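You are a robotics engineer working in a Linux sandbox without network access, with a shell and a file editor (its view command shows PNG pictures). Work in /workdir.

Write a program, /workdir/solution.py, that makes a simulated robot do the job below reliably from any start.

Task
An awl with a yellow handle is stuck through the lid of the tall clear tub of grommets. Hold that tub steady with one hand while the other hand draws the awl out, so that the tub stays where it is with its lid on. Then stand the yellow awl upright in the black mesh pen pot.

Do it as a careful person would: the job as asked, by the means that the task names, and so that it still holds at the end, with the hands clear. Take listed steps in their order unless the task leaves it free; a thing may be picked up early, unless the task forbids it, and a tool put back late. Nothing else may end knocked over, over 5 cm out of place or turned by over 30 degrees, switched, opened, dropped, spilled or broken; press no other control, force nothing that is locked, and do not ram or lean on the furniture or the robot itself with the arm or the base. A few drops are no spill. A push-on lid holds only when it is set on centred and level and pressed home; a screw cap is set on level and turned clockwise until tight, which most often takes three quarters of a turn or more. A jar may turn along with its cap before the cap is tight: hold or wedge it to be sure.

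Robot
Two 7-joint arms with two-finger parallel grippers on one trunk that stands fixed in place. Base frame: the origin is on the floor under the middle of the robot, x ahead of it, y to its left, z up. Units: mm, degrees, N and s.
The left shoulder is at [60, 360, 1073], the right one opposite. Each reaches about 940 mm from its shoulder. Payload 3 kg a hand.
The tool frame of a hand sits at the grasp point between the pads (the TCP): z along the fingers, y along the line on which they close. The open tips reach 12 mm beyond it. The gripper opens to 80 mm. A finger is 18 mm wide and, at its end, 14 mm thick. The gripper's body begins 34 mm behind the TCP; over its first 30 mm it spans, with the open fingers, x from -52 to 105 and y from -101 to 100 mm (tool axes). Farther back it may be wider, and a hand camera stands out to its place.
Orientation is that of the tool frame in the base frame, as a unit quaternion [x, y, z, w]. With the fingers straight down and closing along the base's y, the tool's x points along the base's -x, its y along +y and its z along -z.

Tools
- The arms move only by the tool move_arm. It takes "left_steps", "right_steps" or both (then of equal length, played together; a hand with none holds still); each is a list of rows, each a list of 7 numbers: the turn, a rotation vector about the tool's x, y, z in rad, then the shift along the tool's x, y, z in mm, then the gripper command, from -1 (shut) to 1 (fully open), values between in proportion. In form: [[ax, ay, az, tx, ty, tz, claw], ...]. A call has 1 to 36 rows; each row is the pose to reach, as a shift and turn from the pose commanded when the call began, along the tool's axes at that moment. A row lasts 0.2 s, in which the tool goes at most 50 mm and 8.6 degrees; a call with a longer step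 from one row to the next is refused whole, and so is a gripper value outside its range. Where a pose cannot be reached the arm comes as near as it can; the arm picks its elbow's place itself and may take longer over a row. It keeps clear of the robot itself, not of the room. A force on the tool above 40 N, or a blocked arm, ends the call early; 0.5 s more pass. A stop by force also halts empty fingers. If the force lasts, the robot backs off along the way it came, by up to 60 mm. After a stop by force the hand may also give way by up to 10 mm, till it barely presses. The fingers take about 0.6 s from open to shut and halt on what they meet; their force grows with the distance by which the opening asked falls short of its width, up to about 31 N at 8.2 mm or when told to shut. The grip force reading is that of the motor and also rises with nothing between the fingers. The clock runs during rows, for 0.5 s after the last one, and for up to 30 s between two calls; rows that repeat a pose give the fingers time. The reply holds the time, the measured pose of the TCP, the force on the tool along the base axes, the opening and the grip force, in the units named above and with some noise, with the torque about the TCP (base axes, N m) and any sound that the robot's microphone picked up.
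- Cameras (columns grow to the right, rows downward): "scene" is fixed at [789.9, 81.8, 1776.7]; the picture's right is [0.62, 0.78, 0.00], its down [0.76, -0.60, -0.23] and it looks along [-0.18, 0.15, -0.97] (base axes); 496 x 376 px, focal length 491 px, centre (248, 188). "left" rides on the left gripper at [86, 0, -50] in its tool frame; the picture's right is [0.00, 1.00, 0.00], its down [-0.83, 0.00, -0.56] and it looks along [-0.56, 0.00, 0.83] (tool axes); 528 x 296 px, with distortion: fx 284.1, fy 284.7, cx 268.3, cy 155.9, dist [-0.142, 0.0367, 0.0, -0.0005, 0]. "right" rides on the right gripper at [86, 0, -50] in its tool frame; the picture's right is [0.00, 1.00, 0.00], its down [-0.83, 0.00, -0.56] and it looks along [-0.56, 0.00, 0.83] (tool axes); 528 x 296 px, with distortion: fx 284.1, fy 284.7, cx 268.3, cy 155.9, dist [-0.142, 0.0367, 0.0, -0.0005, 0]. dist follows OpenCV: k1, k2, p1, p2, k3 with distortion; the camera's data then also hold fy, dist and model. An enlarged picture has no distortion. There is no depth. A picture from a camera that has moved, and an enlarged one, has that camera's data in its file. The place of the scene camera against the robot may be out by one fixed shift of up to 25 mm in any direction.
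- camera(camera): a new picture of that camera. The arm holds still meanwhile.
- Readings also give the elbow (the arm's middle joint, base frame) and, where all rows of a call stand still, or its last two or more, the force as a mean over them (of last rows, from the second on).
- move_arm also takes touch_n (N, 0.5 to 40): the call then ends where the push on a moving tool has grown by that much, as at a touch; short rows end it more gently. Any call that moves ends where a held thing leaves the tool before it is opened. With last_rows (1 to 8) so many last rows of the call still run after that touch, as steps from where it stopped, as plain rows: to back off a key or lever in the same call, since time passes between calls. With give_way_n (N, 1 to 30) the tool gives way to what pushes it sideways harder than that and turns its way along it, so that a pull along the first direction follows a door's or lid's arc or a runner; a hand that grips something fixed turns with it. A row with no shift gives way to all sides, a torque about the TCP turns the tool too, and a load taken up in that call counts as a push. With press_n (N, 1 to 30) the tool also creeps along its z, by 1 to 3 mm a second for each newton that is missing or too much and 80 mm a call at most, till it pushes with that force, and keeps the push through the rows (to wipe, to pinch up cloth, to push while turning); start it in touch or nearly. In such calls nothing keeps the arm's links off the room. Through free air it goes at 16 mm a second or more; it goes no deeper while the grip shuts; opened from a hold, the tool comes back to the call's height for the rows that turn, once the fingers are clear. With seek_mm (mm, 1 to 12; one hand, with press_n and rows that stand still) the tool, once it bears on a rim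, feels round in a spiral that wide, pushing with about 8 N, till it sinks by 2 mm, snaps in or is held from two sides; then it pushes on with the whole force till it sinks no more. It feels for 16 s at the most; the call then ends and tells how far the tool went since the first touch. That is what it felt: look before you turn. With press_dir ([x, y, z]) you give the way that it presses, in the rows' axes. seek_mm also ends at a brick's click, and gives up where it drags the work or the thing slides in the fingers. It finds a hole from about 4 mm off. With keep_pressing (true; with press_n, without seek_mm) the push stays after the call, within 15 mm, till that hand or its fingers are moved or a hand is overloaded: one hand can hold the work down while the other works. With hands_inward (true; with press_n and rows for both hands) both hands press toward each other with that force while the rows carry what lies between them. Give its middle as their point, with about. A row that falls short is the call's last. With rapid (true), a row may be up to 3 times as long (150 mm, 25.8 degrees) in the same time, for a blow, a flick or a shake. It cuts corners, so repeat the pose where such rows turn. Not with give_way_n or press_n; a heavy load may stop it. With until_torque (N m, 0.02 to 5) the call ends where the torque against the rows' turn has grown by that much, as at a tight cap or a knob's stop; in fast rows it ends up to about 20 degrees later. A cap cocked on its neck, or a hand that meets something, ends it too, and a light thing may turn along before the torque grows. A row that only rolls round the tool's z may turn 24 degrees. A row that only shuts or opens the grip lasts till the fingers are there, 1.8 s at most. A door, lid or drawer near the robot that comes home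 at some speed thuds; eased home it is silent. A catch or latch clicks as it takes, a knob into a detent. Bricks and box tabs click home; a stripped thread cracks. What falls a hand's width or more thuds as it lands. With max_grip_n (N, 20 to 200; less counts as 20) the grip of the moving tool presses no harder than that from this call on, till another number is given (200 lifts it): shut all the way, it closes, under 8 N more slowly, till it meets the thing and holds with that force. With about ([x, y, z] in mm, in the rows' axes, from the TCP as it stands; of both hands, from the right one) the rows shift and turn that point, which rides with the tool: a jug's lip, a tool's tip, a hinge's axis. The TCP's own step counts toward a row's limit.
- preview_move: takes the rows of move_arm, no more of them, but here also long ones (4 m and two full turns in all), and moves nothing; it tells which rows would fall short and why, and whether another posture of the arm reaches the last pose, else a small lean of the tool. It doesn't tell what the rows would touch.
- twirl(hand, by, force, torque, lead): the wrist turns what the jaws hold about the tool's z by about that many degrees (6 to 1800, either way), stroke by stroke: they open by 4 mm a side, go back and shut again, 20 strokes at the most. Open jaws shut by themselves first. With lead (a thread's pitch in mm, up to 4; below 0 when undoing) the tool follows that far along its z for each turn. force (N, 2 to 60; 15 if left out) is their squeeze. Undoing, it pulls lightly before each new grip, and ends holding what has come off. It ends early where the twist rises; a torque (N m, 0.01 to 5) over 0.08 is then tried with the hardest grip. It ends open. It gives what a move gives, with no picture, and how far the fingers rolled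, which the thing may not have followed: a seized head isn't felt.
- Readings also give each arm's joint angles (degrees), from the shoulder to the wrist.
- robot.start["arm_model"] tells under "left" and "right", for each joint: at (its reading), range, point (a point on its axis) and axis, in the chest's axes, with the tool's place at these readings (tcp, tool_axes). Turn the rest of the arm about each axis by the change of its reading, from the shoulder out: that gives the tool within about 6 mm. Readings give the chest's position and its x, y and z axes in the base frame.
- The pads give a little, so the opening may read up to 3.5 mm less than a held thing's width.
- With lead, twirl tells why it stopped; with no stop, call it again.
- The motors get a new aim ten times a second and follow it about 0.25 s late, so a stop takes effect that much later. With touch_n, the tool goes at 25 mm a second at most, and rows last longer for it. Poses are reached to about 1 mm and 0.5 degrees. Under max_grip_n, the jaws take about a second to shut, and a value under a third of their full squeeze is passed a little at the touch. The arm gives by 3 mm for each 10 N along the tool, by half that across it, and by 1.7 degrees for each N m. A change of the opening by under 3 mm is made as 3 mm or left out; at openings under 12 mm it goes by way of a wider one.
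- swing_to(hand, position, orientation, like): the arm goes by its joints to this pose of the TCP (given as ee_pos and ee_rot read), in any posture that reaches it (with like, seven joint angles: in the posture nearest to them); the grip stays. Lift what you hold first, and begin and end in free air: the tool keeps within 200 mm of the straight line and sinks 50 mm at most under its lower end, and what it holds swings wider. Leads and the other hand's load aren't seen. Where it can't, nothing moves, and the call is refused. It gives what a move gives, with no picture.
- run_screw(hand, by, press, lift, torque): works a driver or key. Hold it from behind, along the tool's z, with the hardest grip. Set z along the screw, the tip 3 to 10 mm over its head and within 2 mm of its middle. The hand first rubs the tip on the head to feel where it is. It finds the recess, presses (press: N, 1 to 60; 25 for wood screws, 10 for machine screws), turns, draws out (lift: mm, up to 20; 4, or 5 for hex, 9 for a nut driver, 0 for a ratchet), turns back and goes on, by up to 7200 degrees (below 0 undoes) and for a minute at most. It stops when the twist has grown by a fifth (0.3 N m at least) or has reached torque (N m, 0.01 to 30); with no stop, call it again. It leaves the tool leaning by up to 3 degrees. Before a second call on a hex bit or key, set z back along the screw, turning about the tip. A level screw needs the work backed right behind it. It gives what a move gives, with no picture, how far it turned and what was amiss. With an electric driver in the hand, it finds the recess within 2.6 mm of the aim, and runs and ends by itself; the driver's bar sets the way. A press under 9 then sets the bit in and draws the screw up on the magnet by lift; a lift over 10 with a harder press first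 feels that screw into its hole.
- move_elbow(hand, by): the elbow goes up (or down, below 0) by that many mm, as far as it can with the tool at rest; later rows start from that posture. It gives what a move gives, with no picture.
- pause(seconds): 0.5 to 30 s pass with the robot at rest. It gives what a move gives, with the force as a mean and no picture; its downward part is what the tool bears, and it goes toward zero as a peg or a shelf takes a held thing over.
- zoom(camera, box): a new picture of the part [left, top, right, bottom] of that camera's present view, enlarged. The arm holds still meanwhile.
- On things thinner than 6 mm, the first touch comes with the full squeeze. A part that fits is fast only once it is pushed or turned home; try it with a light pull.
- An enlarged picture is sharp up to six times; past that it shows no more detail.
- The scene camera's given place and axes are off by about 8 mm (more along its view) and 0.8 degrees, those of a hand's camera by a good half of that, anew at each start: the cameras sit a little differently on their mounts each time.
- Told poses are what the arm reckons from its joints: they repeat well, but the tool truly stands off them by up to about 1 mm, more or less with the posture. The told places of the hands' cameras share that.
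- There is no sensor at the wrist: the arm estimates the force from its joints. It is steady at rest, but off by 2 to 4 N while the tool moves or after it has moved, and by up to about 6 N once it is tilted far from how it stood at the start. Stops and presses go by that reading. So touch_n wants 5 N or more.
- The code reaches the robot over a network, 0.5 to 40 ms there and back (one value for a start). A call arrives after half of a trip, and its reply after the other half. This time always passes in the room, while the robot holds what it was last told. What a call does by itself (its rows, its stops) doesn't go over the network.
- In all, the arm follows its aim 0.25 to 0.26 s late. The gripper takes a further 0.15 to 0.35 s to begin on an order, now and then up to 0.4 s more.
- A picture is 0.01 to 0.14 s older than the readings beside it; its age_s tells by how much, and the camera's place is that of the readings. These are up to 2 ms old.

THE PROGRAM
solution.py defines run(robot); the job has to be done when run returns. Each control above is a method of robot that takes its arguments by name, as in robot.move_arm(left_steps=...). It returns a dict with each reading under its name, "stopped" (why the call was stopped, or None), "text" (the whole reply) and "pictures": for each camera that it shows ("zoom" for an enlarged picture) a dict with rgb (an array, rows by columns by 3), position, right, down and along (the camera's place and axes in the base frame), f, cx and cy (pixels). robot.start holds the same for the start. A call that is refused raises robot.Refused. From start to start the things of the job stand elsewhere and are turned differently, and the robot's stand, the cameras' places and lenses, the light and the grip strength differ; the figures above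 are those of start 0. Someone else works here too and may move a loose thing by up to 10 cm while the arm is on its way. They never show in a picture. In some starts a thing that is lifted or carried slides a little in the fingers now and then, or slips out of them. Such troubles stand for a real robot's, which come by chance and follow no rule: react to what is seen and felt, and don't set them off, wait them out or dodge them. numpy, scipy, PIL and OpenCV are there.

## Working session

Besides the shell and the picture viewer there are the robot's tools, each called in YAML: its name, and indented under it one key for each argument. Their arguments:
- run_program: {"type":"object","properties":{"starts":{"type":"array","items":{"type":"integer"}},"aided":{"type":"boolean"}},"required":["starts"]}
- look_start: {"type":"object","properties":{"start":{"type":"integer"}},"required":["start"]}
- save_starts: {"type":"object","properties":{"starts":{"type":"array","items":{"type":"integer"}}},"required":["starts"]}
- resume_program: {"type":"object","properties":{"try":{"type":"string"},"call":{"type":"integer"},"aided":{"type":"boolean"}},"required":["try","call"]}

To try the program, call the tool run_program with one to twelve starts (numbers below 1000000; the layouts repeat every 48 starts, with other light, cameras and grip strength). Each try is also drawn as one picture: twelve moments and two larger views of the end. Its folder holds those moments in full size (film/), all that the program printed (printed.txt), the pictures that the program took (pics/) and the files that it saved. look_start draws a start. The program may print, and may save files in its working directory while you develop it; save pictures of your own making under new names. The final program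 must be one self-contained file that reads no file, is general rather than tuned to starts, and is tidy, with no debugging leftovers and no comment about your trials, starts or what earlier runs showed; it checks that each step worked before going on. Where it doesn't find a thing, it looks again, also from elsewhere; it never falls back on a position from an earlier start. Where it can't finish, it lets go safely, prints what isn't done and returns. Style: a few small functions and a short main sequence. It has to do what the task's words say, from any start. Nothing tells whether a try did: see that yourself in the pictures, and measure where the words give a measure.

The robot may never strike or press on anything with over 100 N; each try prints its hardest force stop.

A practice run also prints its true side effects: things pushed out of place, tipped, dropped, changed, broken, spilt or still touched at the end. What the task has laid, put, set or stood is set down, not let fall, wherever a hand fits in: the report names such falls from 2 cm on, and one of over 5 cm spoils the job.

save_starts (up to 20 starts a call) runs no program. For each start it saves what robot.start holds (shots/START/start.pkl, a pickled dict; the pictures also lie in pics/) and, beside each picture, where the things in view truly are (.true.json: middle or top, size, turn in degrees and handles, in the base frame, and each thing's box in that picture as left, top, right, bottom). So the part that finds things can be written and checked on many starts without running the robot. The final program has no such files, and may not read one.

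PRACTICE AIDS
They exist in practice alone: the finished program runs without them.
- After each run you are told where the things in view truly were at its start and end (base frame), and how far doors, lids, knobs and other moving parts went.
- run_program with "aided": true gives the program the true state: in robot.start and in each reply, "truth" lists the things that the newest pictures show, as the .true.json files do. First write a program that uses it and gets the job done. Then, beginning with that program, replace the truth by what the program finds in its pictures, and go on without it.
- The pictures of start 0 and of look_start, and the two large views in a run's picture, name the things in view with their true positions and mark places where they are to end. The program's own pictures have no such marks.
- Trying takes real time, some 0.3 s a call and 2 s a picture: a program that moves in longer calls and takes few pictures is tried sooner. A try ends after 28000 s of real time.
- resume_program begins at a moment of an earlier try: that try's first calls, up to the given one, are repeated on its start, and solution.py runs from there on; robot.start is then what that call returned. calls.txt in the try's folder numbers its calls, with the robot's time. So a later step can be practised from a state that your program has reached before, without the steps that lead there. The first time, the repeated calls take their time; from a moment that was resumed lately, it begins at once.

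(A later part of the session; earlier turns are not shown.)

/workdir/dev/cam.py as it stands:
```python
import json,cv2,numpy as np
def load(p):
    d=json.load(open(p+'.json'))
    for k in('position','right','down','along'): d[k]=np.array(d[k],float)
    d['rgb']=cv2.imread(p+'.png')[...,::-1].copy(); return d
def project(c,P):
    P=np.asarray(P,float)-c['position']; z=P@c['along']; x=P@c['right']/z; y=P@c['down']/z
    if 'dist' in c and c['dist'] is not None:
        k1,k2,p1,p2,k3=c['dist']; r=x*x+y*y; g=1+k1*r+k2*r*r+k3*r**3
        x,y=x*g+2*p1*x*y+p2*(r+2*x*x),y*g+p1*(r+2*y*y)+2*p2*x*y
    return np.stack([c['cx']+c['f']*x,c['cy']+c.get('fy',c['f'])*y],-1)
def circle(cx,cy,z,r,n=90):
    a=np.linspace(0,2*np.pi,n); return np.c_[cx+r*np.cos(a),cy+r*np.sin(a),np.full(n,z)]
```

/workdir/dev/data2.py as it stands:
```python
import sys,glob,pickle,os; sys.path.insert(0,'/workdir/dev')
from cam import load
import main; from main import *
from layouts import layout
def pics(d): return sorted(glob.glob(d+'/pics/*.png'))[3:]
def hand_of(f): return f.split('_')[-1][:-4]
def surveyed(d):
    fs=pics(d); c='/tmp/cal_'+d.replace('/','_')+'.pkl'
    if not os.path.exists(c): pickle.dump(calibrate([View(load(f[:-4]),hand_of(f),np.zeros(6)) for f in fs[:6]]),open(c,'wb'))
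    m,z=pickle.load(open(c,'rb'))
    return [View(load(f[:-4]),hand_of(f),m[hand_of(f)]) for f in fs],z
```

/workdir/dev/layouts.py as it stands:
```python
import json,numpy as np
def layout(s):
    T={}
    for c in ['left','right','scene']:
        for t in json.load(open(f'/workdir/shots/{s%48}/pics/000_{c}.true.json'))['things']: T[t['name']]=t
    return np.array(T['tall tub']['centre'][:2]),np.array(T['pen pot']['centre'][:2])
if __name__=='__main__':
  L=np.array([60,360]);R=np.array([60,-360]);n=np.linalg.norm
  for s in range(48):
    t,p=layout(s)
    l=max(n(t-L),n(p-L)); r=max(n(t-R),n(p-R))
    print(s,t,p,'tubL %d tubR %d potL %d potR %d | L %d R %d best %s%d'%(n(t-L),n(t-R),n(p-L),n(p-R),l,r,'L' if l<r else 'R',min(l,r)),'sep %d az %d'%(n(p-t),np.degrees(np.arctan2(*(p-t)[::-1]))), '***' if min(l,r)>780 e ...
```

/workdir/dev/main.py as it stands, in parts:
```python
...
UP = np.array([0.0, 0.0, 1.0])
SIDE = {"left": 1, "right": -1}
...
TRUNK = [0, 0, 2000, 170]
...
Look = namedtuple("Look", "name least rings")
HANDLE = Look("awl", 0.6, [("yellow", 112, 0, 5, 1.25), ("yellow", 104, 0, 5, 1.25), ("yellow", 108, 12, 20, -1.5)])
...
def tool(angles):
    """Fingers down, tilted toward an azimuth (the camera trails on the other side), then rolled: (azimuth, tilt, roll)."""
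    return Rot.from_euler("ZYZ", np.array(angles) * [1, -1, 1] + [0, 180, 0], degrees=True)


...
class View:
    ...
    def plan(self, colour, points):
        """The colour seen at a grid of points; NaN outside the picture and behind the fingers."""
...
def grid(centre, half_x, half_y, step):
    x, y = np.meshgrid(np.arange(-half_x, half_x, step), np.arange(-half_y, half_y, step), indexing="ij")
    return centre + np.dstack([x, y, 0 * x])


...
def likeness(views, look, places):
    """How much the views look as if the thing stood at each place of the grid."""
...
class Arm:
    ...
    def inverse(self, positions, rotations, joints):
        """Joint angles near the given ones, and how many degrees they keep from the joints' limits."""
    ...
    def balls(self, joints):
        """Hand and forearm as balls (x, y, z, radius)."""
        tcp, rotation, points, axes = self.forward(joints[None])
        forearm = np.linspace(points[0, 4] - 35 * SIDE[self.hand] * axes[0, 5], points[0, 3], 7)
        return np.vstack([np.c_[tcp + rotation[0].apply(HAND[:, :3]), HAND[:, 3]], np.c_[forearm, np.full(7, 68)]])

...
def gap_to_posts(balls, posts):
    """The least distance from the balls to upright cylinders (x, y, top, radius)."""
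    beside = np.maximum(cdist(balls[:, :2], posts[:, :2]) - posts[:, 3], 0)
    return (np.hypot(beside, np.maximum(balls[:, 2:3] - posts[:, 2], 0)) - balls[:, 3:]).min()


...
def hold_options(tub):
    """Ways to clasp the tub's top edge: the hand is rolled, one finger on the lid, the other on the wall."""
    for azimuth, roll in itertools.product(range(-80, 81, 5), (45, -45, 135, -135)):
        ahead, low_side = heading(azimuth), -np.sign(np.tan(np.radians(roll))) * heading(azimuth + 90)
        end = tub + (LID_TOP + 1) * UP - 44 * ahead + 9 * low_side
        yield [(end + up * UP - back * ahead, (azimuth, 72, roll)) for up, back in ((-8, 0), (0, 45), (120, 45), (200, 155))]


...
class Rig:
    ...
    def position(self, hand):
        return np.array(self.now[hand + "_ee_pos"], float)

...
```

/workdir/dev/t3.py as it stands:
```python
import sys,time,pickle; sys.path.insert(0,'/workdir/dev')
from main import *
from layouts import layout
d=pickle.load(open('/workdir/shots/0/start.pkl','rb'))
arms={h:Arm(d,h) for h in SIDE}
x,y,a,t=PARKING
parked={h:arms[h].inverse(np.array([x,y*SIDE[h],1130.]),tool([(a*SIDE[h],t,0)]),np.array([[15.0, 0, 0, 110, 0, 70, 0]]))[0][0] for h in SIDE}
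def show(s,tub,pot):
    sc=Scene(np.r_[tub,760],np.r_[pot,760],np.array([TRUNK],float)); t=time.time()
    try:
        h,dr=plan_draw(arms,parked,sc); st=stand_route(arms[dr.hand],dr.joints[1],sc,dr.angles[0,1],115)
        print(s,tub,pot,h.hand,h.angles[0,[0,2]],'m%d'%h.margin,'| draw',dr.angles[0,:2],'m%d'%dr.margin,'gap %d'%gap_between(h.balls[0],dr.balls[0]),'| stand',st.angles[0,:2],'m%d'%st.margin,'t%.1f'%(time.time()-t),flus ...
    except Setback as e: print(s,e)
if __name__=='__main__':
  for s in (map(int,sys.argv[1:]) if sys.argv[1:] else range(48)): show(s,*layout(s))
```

View /tmp/m.png

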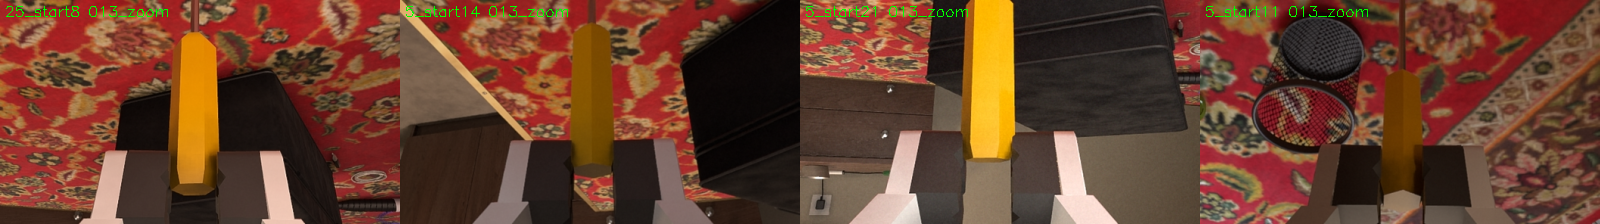

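```bash
cd /workdir && cat > dev/t4.py <<'EOF'
import sys; sys.path.insert(0,'/workdir/dev')
from data2 import *
import main; main.log=lambda *a:None
def rod(hs,w=2.5,neg=108,r=5): return [("yellow",h,0,r,w/len(hs)) for h in hs]+[("yellow",neg,12,20,-1.5)]
L={'old':HANDLE.rings,'113-79':rod((113,102,90,79)),'113-70':rod((113,99,85,70)),'115-67':rod((115,103,91,79,67)),'115-77r4':rod((115,102,90,77),r=4),'ends':rod((115,96,77))+[("yellow",140,0,5,-.6),("yellow",52,0,5,-.6)]}
E={k:[] for k in L}
for d in sorted(glob.glob('runs/021_start*'))+sorted(glob.glob('runs/017_start*'))+sorted(glob.glob('runs/016_start*')):
    s=int(d.split('start')[1]); V,z=surveyed(d)
    if len(V)<8 or d=='runs/021_start3': continue
    v=V[6]; true=np.r_[layout(s)[0]+[-2.4,0],z]; u=(v.position-true)*[1,1,0]; dist=np.linalg.norm(u); u/=dist; w=np.cross(UP,u)
    o=f'{d[5:]:12s} ob{np.degrees(np.arctan2(dist,v.position[2]-z-100)):3.0f} z{z-760:4.1f}'
    for k,r in L.items():
        pl=grid(true,40,40,.5); sc=likeness([v],Look('a',0,r),pl)*(np.linalg.norm(pl-true,axis=2)<12); e=pl.reshape(-1,3)[sc.argmax()]-true
        o+=f' |{e@u:5.1f}{e@w:5.1f}{sc.max():5.2f}'; E[k].append((e@u,e@w))
    print(o)
for k in L: print(k,np.mean(E[k],0).round(1),np.std(E[k],0).round(1))
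EOF
python3 dev/t4.py
```

```text
021_start10  ob 26 z 0.5 |  3.0 -0.5 0.95 | -4.0 -0.5 0.72 | -3.5 -0.5 0.65 | -4.5 -0.5 0.63 | -2.5 -0.5 0.73 | -2.0 -0.5 0.63
021_start11  ob 28 z 1.1 |  4.6  0.2 0.98 |  0.5  0.1 0.74 | -1.1  0.2 0.66 | -1.6  0.1 0.64 |  0.0  0.0 0.74 |  0.5  0.1 0.64
021_start14  ob 34 z 1.1 |  6.5 -0.8 0.94 |  3.3 -0.6 0.70 |  0.8 -0.8 0.63 |  0.1 -0.5 0.60 |  1.7 -0.5 0.70 |  2.3 -0.9 0.55
021_start21  ob 38 z 0.8 |  0.9 -0.7 1.17 | -0.7 -0.9 0.91 | -2.3 -1.0 0.81 | -2.8 -0.9 0.76 |  0.3 -1.1 0.92 |  0.3 -1.1 0.77
021_start33  ob 42 z-0.3 | -0.8  0.7 1.09 | -1.9  0.5 0.85 | -4.0  0.5 0.75 | -2.9  0.8 0.69 | -0.8  0.7 0.86 | -0.8  0.7 0.69
017_start10  ob 31 z 0.5 |  0.0  0.0 1.14 | -2.2 -0.5 0.87 | -3.3 -0.8 0.79 | -3.8 -0.7 0.75 | -1.2 -0.7 0.88 | -0.6 -0.4 0.76
017_start11  ob 19 z-0.4 |  1.1  1.2 1.15 | -2.3  1.0 0.96 | -2.7  0.8 0.87 | -2.7  0.8 0.84 | -2.0  0.6 0.98 | -0.9  0.6 0.81
017_start12  ob 19 z 0.3 |  2.7  0.3 1.05 | -1.0  0.3 0.92 | -1.9  0.6 0.85 | -1.9  0.6 0.83 | -1.0  0.3 0.93 | -0.3  0.6 0.73
017_start13  ob 18 z-0.2 |  1.0 -0.5 1.22 | -2.0 -0.5 1.05 | -3.0 -0.5 0.96 | -3.5 -0.5 0.93 | -2.0 -0.5 1.06 | -1.5 -0.5 0.82
017_start14  ob 33 z-0.6 |  5.8  1.1 0.98 |  2.4  0.8 0.71 | -0.9  0.6 0.63 | -1.6  0.8 0.60 |  0.2  0.7 0.70 | -0.5  0.9 0.57
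017_start3   ob 32 z 0.7 |  3.4 -1.1 0.96 |  0.4 -1.4 0.71 | -2.3 -1.1 0.64 | -2.8 -1.3 0.61 | -0.7 -1.2 0.71 |  0.9 -1.3 0.59
017_start4   ob  3 z-0.2 | -1.1 -1.0 0.99 | -1.8 -0.9 0.99 | -2.5 -0.9 0.99 | -2.5 -0.9 0.99 | -2.6 -1.6 1.04 | -2.5 -0.9 0.57
017_start5   ob  3 z 0.8 | -0.0 -0.7 1.05 | -0.7 -0.7 1.05 | -0.7 -0.7 1.05 | -0.7 -0.7 1.05 | -1.8 -1.7 1.11 | -2.5 -1.0 0.59
017_start6   ob 45 z-0.1 |  1.1  0.2 1.02 |  0.6  0.3 0.75 | -2.1  0.0 0.66 |  0.6  0.3 0.61 |  1.1  0.2 0.75 |  1.1  0.2 0.61
017_start7   ob 18 z 0.5 |  0.2  0.7 1.21 | -2.5  0.4 1.02 | -3.6  0.4 0.93 | -3.6  0.4 0.91 | -2.5  0.4 1.04 | -1.3  0.4 0.82
017_start8   ob 32 z-0.6 | -1.1 -0.2 1.16 | -3.3 -0.7 0.90 | -4.4 -0.9 0.82 | -4.9 -0.7 0.78 | -1.8 -1.0 0.92 | -2.3 -0.9 0.76
017_start9   ob 19 z-0.1 |  0.3 -0.6 1.08 | -2.2 -0.4 0.99 | -3.2 -0.1 0.93 | -3.6  0.0 0.90 | -2.2 -0.4 1.02 | -1.6 -0.1 0.82
016_start0   ob 18 z 0.1 | -0.5 -0.5 1.16 | -4.0 -0.6 0.97 | -5.5 -0.6 0.89 | -5.5 -0.6 0.86 | -4.0 -0.6 0.98 | -3.5 -0.5 0.78
016_start1   ob 18 z 1.1 |  0.6 -0.8 1.16 | -2.4 -1.0 0.99 | -3.1 -0.8 0.92 | -3.5 -1.1 0.89 | -2.4 -1.0 1.02 | -0.6 -1.0 0.76
016_start2   ob 19 z 1.0 |  1.0 -0.1 1.08 | -2.5  0.1 0.98 | -4.0  0.2 0.92 | -4.0  0.2 0.90 | -2.5  0.1 1.00 | -2.5  0.1 0.80
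old [ 1.4 -0.2] [2.1 0.7]
113-79 [-1.3 -0.2] [1.9 0.6]
113-70 [-2.7 -0.3] [1.4 0.6]
115-67 [-2.8 -0.2] [1.5 0.7]
115-77r4 [-1.3 -0.4] [1.4 0.7]
ends [-0.9 -0.3] [1.4 0.7]
```

```bash
cd /workdir && python3 - <<'EOF'
s=open('dev/t4.py').read()
i=s.index("L={"); j=s.index("E={")
s=s[:i]+"""L={'a':rod((115,102,90,77),r=4),'b':rod((115,102,90,77),r=4,neg=96),'c':rod((115,96,77),r=4,neg=96),'d':rod((115,96,77),r=5,neg=96),'e':rod((115,77),r=5,neg=96),'f':rod((115,96,77),r=5)[:-1],'g':rod((115,96,77),r=5)[:-1]+[("yellow",96,18,26,-1.5)],'h':rod((115,105,85,77),r=4)[:-1]+[("yellow",96,18,26,-1.5)]}
"""+s[j:]
s=s.replace("    print(o)\n","").replace("E[k].append((e@u,e@w))","E[k].append((e@u,e@w,sc.max()))").replace("np.std(E[k],0).round(1))","np.std(E[k],0).round(2),np.abs(E[k]).max(0).round(1),np.min(E[k],0)[2].round(2))")
s=s.replace("    o=f","    if SAT: v.colours['yellow']=np.minimum(v.colours['yellow'],SAT)\n    o=f").replace("E={","SAT=float(sys.argv[1])\nE={")
open('dev/t4.py','w').write(s)
EOF
python3 dev/t4.py 0; python3 dev/t4.py 0.4; python3 dev/t4.py 0.3
```

```text
a [-1.3 -0.4  0.9] [1.39 0.74 0.13] [4.  1.7 1.1] 0.7
b [-1.6 -0.4  0.9] [1.49 0.75 0.14] [4.5 1.7 1.1] 0.68
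c [-1.4 -0.4  0.9] [1.37 0.72 0.15] [4.5 1.7 1.1] 0.63
d [-1.4 -0.3  0.8] [1.64 0.66 0.14] [4.5 1.3 1. ] 0.6
e [ 0.3 -0.2  0.7] [3.99 0.65 0.14] [10.5  1.5  1. ] 0.53
f [-1.4 -0.2  0.9] [1.68 0.64 0.11] [4.5 1.3 1.1] 0.74
g [-1.5 -0.3  0.8] [1.52 0.64 0.13] [4.5 1.3 1. ] 0.63
h [-0.8 -0.3  0.9] [3.14 0.68 0.13] [7.5 1.6 1.1] 0.7
a [-0.7 -0.4  0.5] [1.39 0.88 0.05] [3.  2.2 0.7] 0.48
b [-0.8 -0.5  0.5] [1.56 0.81 0.05] [3.5 2.1 0.7] 0.46
c [-0.7 -0.5  0.5] [1.61 0.77 0.05] [3.5 2.1 0.7] 0.46
d [-0.7 -0.4  0.5] [1.67 0.74 0.06] [4.  1.4 0.7] 0.45
e [-0.7 -0.4  0.5] [1.58 0.72 0.06] [3.5 1.4 0.7] 0.44
f [-0.7 -0.3  0.6] [1.61 0.7  0.02] [3.5 1.4 0.7] 0.58
g [-0.8 -0.3  0.5] [1.42 0.69 0.04] [3.  1.4 0.7] 0.48
h [-1.  -0.4  0.6] [1.59 0.77 0.04] [3.5 1.9 0.7] 0.49
a [-0.3 -0.4  0.4] [1.48 1.12 0.04] [2.5 2.6 0.5] 0.33
b [ 0.  -0.5  0.4] [1.95 1.13 0.04] [3.6 2.4 0.5] 0.32
c [-0.1 -0.5  0.4] [1.79 1.01 0.04] [3.5 2.2 0.5] 0.32
d [-0.5 -0.5  0.4] [1.68 0.85 0.04] [4.  1.8 0.5] 0.31
e [-0.5 -0.5  0.4] [1.69 0.83 0.05] [4.  1.8 0.5] 0.31
f [-0.7 -0.4  0.5] [1.59 0.69 0.01] [3.5 1.7 0.5] 0.48
g [-0.7 -0.3  0.4] [1.5  0.7  0.04] [3.  1.7 0.5] 0.33
h [-0.5 -0.3  0.4] [1.7  0.88 0.04] [3.5 1.8 0.5] 0.33
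```

```bash
cd /workdir && cat > dev/t5.py <<'EOF'
import sys,warnings; sys.path.insert(0,'/workdir/dev'); warnings.simplefilter('ignore')
from data2 import *
tiles=[]
for d,c in(('017_start10',(568,-84)),('021_start14',(721,295)),('021_start21',(360,-219))):
    V,z=surveyed('runs/'+d); old,new=V[:6],V[-6:]
    pl=grid(np.r_[c,z+4.],90,90,1); row=[]
    for v in old+new:
        r,g,b=cv2.split(v.picture['rgb'].astype(np.float32)); v.colours['g']=g/255*1.5; v.colours['b']=b/255*1.5
    for col in('g','yellow','grey','pattern'):
        a=np.array([v.plan(col,pl) for v in old]); b=np.array([v.plan(col,pl) for v in new])
        if col=='g': row.append(np.nanmean(b,0)); print(d,np.isfinite(b[:,90,90]))
        else: row+= [0.5+np.nanmean(b,0)-np.nanmean(a,0)]+([np.nanmean(abs(b-a),0)*2] if col!='yellow' else [np.nanmean(b,0)*2])
    tiles.append(np.hstack(row))
cv2.imwrite('/tmp/m.png',cv2.resize(np.uint8(np.clip(np.nan_to_num(np.vstack(tiles))*255,0,255)),None,fx=1.2,fy=1.2))
EOF
python3 dev/t5.py
```

```text
017_start10 [ True  True  True  True  True  True]
021_start14 [ True False False False  True  True]
021_start21 [ True  True False  True False False]
```

View /tmp/m.png

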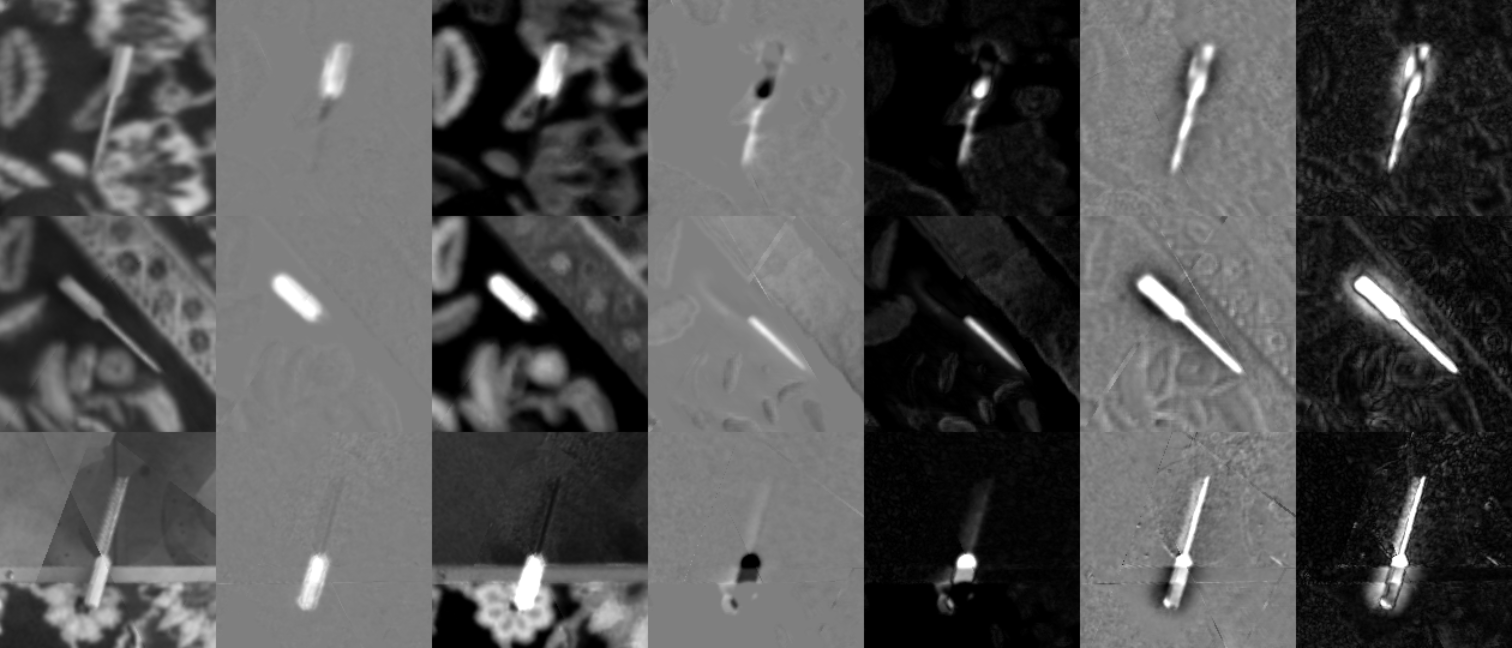

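```bash
cd /workdir && cat > dev/t6.py <<'EOF'
import sys; sys.path.insert(0,'/workdir/dev')
from t3 import *
np.set_printoptions(suppress=True,linewidth=200,precision=0)
print(arms['right'].low,arms['right'].high)
tub=np.array([float(sys.argv[1]),float(sys.argv[2]),760]); posts=np.array([TRUNK],float)
for hand in SIDE:
    arm=arms[hand]; opts=list(hold_options(tub)); wr,op=zip(*itertools.product((0,130,-130),opts))
    P,A=np.array(op,float).transpose(2,0,1,3); away=P[:,0]-arm.points[0]
    J=np.array([[0,30,0,100,w,60,0] for w in wr],float); J[:,0]=np.degrees(np.arctan2(away[:,1],away[:,0]))*arm.axes[0,2]
    Js=[];R=[]
    for i in range(4): J,l=arm.inverse(P[:,i],tool(A[:,i]),J); Js.append(J); R.append(l)
    R=np.array(R); Js=np.array(Js)
    for i in np.argsort(-R.min(0))[:6]:
        b=[arm.balls(j) for j in Js[:,i]]
        print(hand,A[i,0],R[:,i],[int(gap_to_posts(x,posts)) for x in b],int((b[0][-7:,2]-68-760).min()),Js[0,i],Js[3,i])
EOF
python3 dev/t6.py 494 -100; python3 dev/t6.py 495 -150
```

```text
[-164.  -99. -164.    6. -164.  -33. -209.] [164.  99. 164. 174. 164. 179. 119.]
left [ 35.  72. 135.] [54. 53. 53. 57.] [-21, -44, -55, -68] 144 [ 58.  45.  12.  98. -75.  89.  10.] [ 69.  34.  19.  85. -68. 110.  -6.]
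left [ 35.  72. 135.] [53. 54. 52. 58.] [-68, -68, -68, -68] 138 [ 79.  45. -14.  99. -61.  77.   6.] [ 90.  33. -10.  86. -56. 101. -10.]
left [  35.   72. -135.] [53. 52. 57. 53.] [-42, -63, -67, -68] 139 [ 66.  46.   1.  94. -70.  85. -84.] [ 77.  36.   7.  81. -64. 106. -99.]
left [  35.   72. -135.] [52. 52. 57. 52.] [-32, -54, -60, -68] 140 [ 63.  47.   6.  94. -72.  87. -83.] [ 74.  37.  11.  80. -66. 108. -98.]
left [  30.   72. -135.] [53. 55. 51. 62.] [-33, -54, -63, -68] 141 [ 63.  44.   5.  99. -76.  83. -82.] [ 73.  30.  12.  90. -67. 103. -97.]
left [  30.   72. -135.] [53. 54. 51. 61.] [-42, -64, -68, -68] 141 [ 67.  44.   1.  99. -74.  81. -82.] [ 77.  30.   7.  91. -65. 101. -97.]
right [-70.  72. 135.] [49. 55. 53. 46.] [41, 25, 14, -28] 154 [ 47.  41.   8. 103. -56.  97. -72.] [ 59.  40.  12.  74. -54. 124. -89.]
right [-70.  72. 135.] [49. 55. 53. 46.] [41, 25, 14, -28] 154 [ 47.  41.   8. 103. -56.  97. -72.] [ 59.  40.  12.  74. -54. 124. -89.]
right [ -70.   72. -135.] [46. 52. 50. 50.] [47, 30, 15, -25] 157 [ 43.  40.  13. 106. -57.  98.  21.] [ 56.  38.  18.  78. -55. 126.   4.]
right [ -70.   72. -135.] [44. 51. 48. 51.] [-6, -20, -21, -61] 150 [ 63.  39.  -9. 108. -47.  89.  15.] [ 73.  36.  -7.  79. -45. 119.  -1.]
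right [-65.  72. 135.] [44. 50. 47. 55.] [35, 18, 6, -36] 154 [ 48.  39.   8. 108. -59.  93. -72.] [ 59.  34.  13.  83. -55. 120. -88.]
right [-65.  72. 135.] [44. 50. 47. 55.] [35, 18, 5, -36] 154 [ 48.  39.   8. 108. -59.  93. -72.] [ 59.  34.  13.  83. -55. 120. -88.]
[-164.  -99. -164.    6. -164.  -33. -209.] [164.  99. 164. 174. 164. 179. 119.]
left [ 25.  72. 135.] [53. 54. 53. 61.] [-29, -52, -63, -68] 140 [ 60.  46.  12.  97. -82.  84.   7.] [ 70.  31.  19.  91. -72. 103.  -7.]
left [ 25.  72. 135.] [53. 54. 52. 60.] [-68, -68, -68, -68] 136 [ 82.  46. -16.  98. -67.  71.   4.] [ 94.  30. -12.  92. -60.  93. -11.]
left [  25.   72. -135.] [52. 52. 57. 58.] [-55, -68, -68, -68] 136 [ 70.  47.  -1.  93. -75.  78. -86.] [  80.   33.    5.   86.  -67.   98. -101.]
left [  25.   72. -135.] [52. 52. 57. 58.] [-42, -64, -68, -68] 136 [ 65.  47.   5.  92. -78.  81. -86.] [  75.   33.   12.   86.  -70.  101. -100.]
left [  20.   72. -135.] [54. 54. 51. 56.] [-42, -63, -68, -68] 138 [ 65.  45.   4.  97. -82.  77. -84.] [ 75.  27.  12.  96. -71.  95. -98.]
left [  20.   72. -135.] [54. 54. 50. 56.] [-54, -68, -68, -68] 138 [ 70.  45.  -2.  98. -79.  74. -85.] [ 80.  27.   5.  96. -69.  93. -99.]
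right [ -80.   72. -135.] [45. 52. 50. 47.] [73, 59, 44, 6] 159 [ 38.  39.  13. 107. -53. 100.  23.] [ 50.  39.  17.  75. -52. 129.   6.]
right [ -80.   72. -135.] [44. 51. 49. 48.] [18, 6, 5, -27] 153 [ 57.  38.  -9. 108. -44.  92.  17.] [ 67.  38.  -6.  76. -43. 122.   1.]
right [-75.  72. 135.] [44. 50. 48. 53.] [63, 48, 34, -4] 156 [ 42.  38.   9. 108. -55.  96. -70.] [ 53.  36.  13.  81. -52. 124. -86.]
right [-75.  72. 135.] [44. 50. 48. 53.] [62, 47, 34, -4] 156 [ 42.  38.   8. 108. -55.  96. -70.] [ 54.  36.  13.  81. -52. 123. -86.]
right [-80.  72. 135.] [48. 55. 53. 43.] [68, 55, 41, 5] 156 [ 41.  40.   8. 104. -52.  99. -70.] [ 53.  41.  11.  71. -52. 128. -87.]
right [-80.  72. 135.] [48. 55. 53. 43.] [69, 56, 42, 6] 157 [ 41.  40.   9. 104. -52.  99. -70.] [ 53.  41.  12.  71. -52. 128. -87.]
```

```bash
cd /workdir && sed -i 's/itertools.product(range(-80, 81, 5), (45, -45, 135, -135))/itertools.product(range(-110, 111, 5), (45, -45, 135, -135))/' dev/main.py && python3 - <<'EOF'
s=open('/workdir/dev/t6.py').read()
s=s.replace("for i in np.argsort(-R.min(0))[:6]:","for i in [max([i for i in range(len(A)) if A[i,0,0]==az*-SIDE[hand]],key=lambda i:min(R[:,i].min(),45-abs(Js[0,i,2])/2)) for az in range(60,111,10)]:")
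open('/workdir/dev/t6.py','w').write(s)
EOF
python3 dev/t6.py 494 -100; python3 dev/t6.py 450 -150
```

```text
[-164.  -99. -164.    6. -164.  -33. -209.] [164.  99. 164. 174. 164. 179. 119.]
left [-60.  72. -45.] [ 7.  9.  9. -6.] [39, 51, 84, 131] 184 [  56.   24.  -15.  134.  157.   53. -120.] [  56.  -30.  -20.  158.  136.   24. -110.]
left [-70.  72. -45.] [20. 12. 10. -4.] [54, 66, 90, 146] 184 [  52.   26.  -14.  132.  141.   57. -115.] [ 49. -25. -21. 156. 109.  37. -93.]
left [-80.  72. -45.] [23. 17. 13.  2.] [66, 78, 93, 156] 184 [  48.   28.  -15.  129.  127.   61. -111.] [ 43. -17. -25. 150.  93.  52. -88.]
left [-90.  72. -45.] [30. 24. 20. 13.] [243, 246, 193, 59] 184 [ -17.   45.   52.  122.   94.   33. -115.] [-58. -14.  67. 139.  92.  81. -87.]
left [-100.   72.  -45.] [34. 31. 27. 25.] [85, 98, 93, 128] 183 [  45.   34.  -17.  118.  103.   73. -104.] [ 40.   6. -30. 127.  78.  80. -86.]
left [-110.   72.  -45.] [41. 40. 36. 39.] [93, 107, 96, 126] 183 [  44.   39.  -19.  111.   94.   80. -101.] [ 37.  17. -31. 113.  75.  94. -86.]
right [60. 72. 45.] [-16. -16.  -3.  -5.] [231, 230, 230, 234] 38 [ -75.   90.   65.  134. -180.    3.  118.] [-112.   63.   96.  150. -158.  -23.  124.]
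right [70. 72. 45.] [ 5.  1. -5. -9.] [217, 211, 94, 44] 183 [ -23.   20.   33.  147.  111.   56. -124.] [-39. -29.  21. 161.  83.  85. -88.]
right [  80.   72. -135.] [10.  7.  3.  3.] [176, 184, 142, 144] 184 [  7.  20.   0. 142. 101.  67.  63.] [ -4. -15. -13. 149.  70.  80.  91.]
right [90. 72. 45.] [16. 15. 11. 15.] [155, 167, 149, 169] 185 [  25.   24.  -19.  136.   93.   78. -113.] [ 17.  -4. -34. 137.  64.  87. -90.]
right [100.  72.  45.] [23. 24. 20. 28.] [161, 175, 152, 173] 185 [  25.   29.  -20.  129.   84.   83. -112.] [ 17.   8. -34. 124.  63.  99. -93.]
right [110.  72.  45.] [31. 33. 30. 43.] [165, 181, 157, 186] 185 [  26.   33.  -21.  121.   76.   89. -111.] [ 17.  19. -33. 109.  62. 110. -94.]
[-164.  -99. -164.    6. -164.  -33. -209.] [164.  99. 164. 174. 164. 179. 119.]
left [-60.  72. -45.] [-3. -2.  2. -4.] [6, 20, 57, 77] 183 [  66.   25.  -17.  133.  167.   51. -123.] [  66.  -29.  -20.  156.  157.   20. -126.]
left [-70.  72. -45.] [13. 12. 11. -5.] [22, 36, 67, 116] 184 [  61.   26.  -15.  132.  151.   54. -117.] [  60.  -27.  -20.  157.  124.   29. -101.]
left [-80.  72. -45.] [22. 16. 13. -1.] [35, 49, 74, 135] 185 [  56.   27.  -14.  130.  135.   58. -113.] [ 53. -20. -22. 153. 103.  43. -90.]
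left [-90.  72. -45.] [26. 21. 17.  8.] [46, 60, 77, 140] 184 [  54.   30.  -15.  126.  122.   63. -108.] [ 49. -11. -26. 144.  89.  58. -87.]
left [-100.   72.  -45.] [32. 28. 24. 19.] [55, 68, 75, 124] 184 [  52.   33.  -16.  120.  110.   69. -105.] [ 47.   0. -29. 133.  82.  72. -86.]
left [-110.   72.  -45.] [38. 36. 32. 32.] [62, 76, 74, 110] 183 [  51.   37.  -18.  114.   99.   76. -102.] [ 45.  12. -31. 120.  78.  86. -86.]
right [60. 72. 45.] [-11. -12.   0.  -2.] [217, 217, 217, 235] 25 [ -87.   89.   60.  142. -175.   -2.  106.] [-126.   58.   95.  154. -154.  -34.  115.]
right [70. 72. 45.] [ -3.  -7. -13. -12.] [197, 196, 91, 64] 183 [ -20.   13.   21.  155.  106.   64. -124.] [-35. -32.   3. 164.  70.  87. -89.]
right [80. 72. 45.] [ 2.  0. -5.  0.] [213, 216, 120, 104] 184 [ -21.   17.   21.  150.   93.   65. -120.] [-36. -18.   7. 152.  65.  92. -93.]
right [90. 72. 45.] [ 8.  8.  4. 12.] [228, 233, 150, 148] 184 [ -22.   20.   21.  144.   80.   67. -116.] [-36.  -7.  10. 140.  60.  96. -94.]
right [100.  72.  45.] [15. 17. 13. 24.] [172, 186, 161, 179] 184 [  20.   24.  -21.  137.   78.   84. -116.] [ 12.   3. -35. 128.  56. 102. -95.]
right [110.  72.  45.] [22. 25. 22. 37.] [175, 190, 164, 190] 185 [  21.   28.  -22.  130.   71.   89. -116.] [ 13.  14. -34. 115.  55. 111. -98.]
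```

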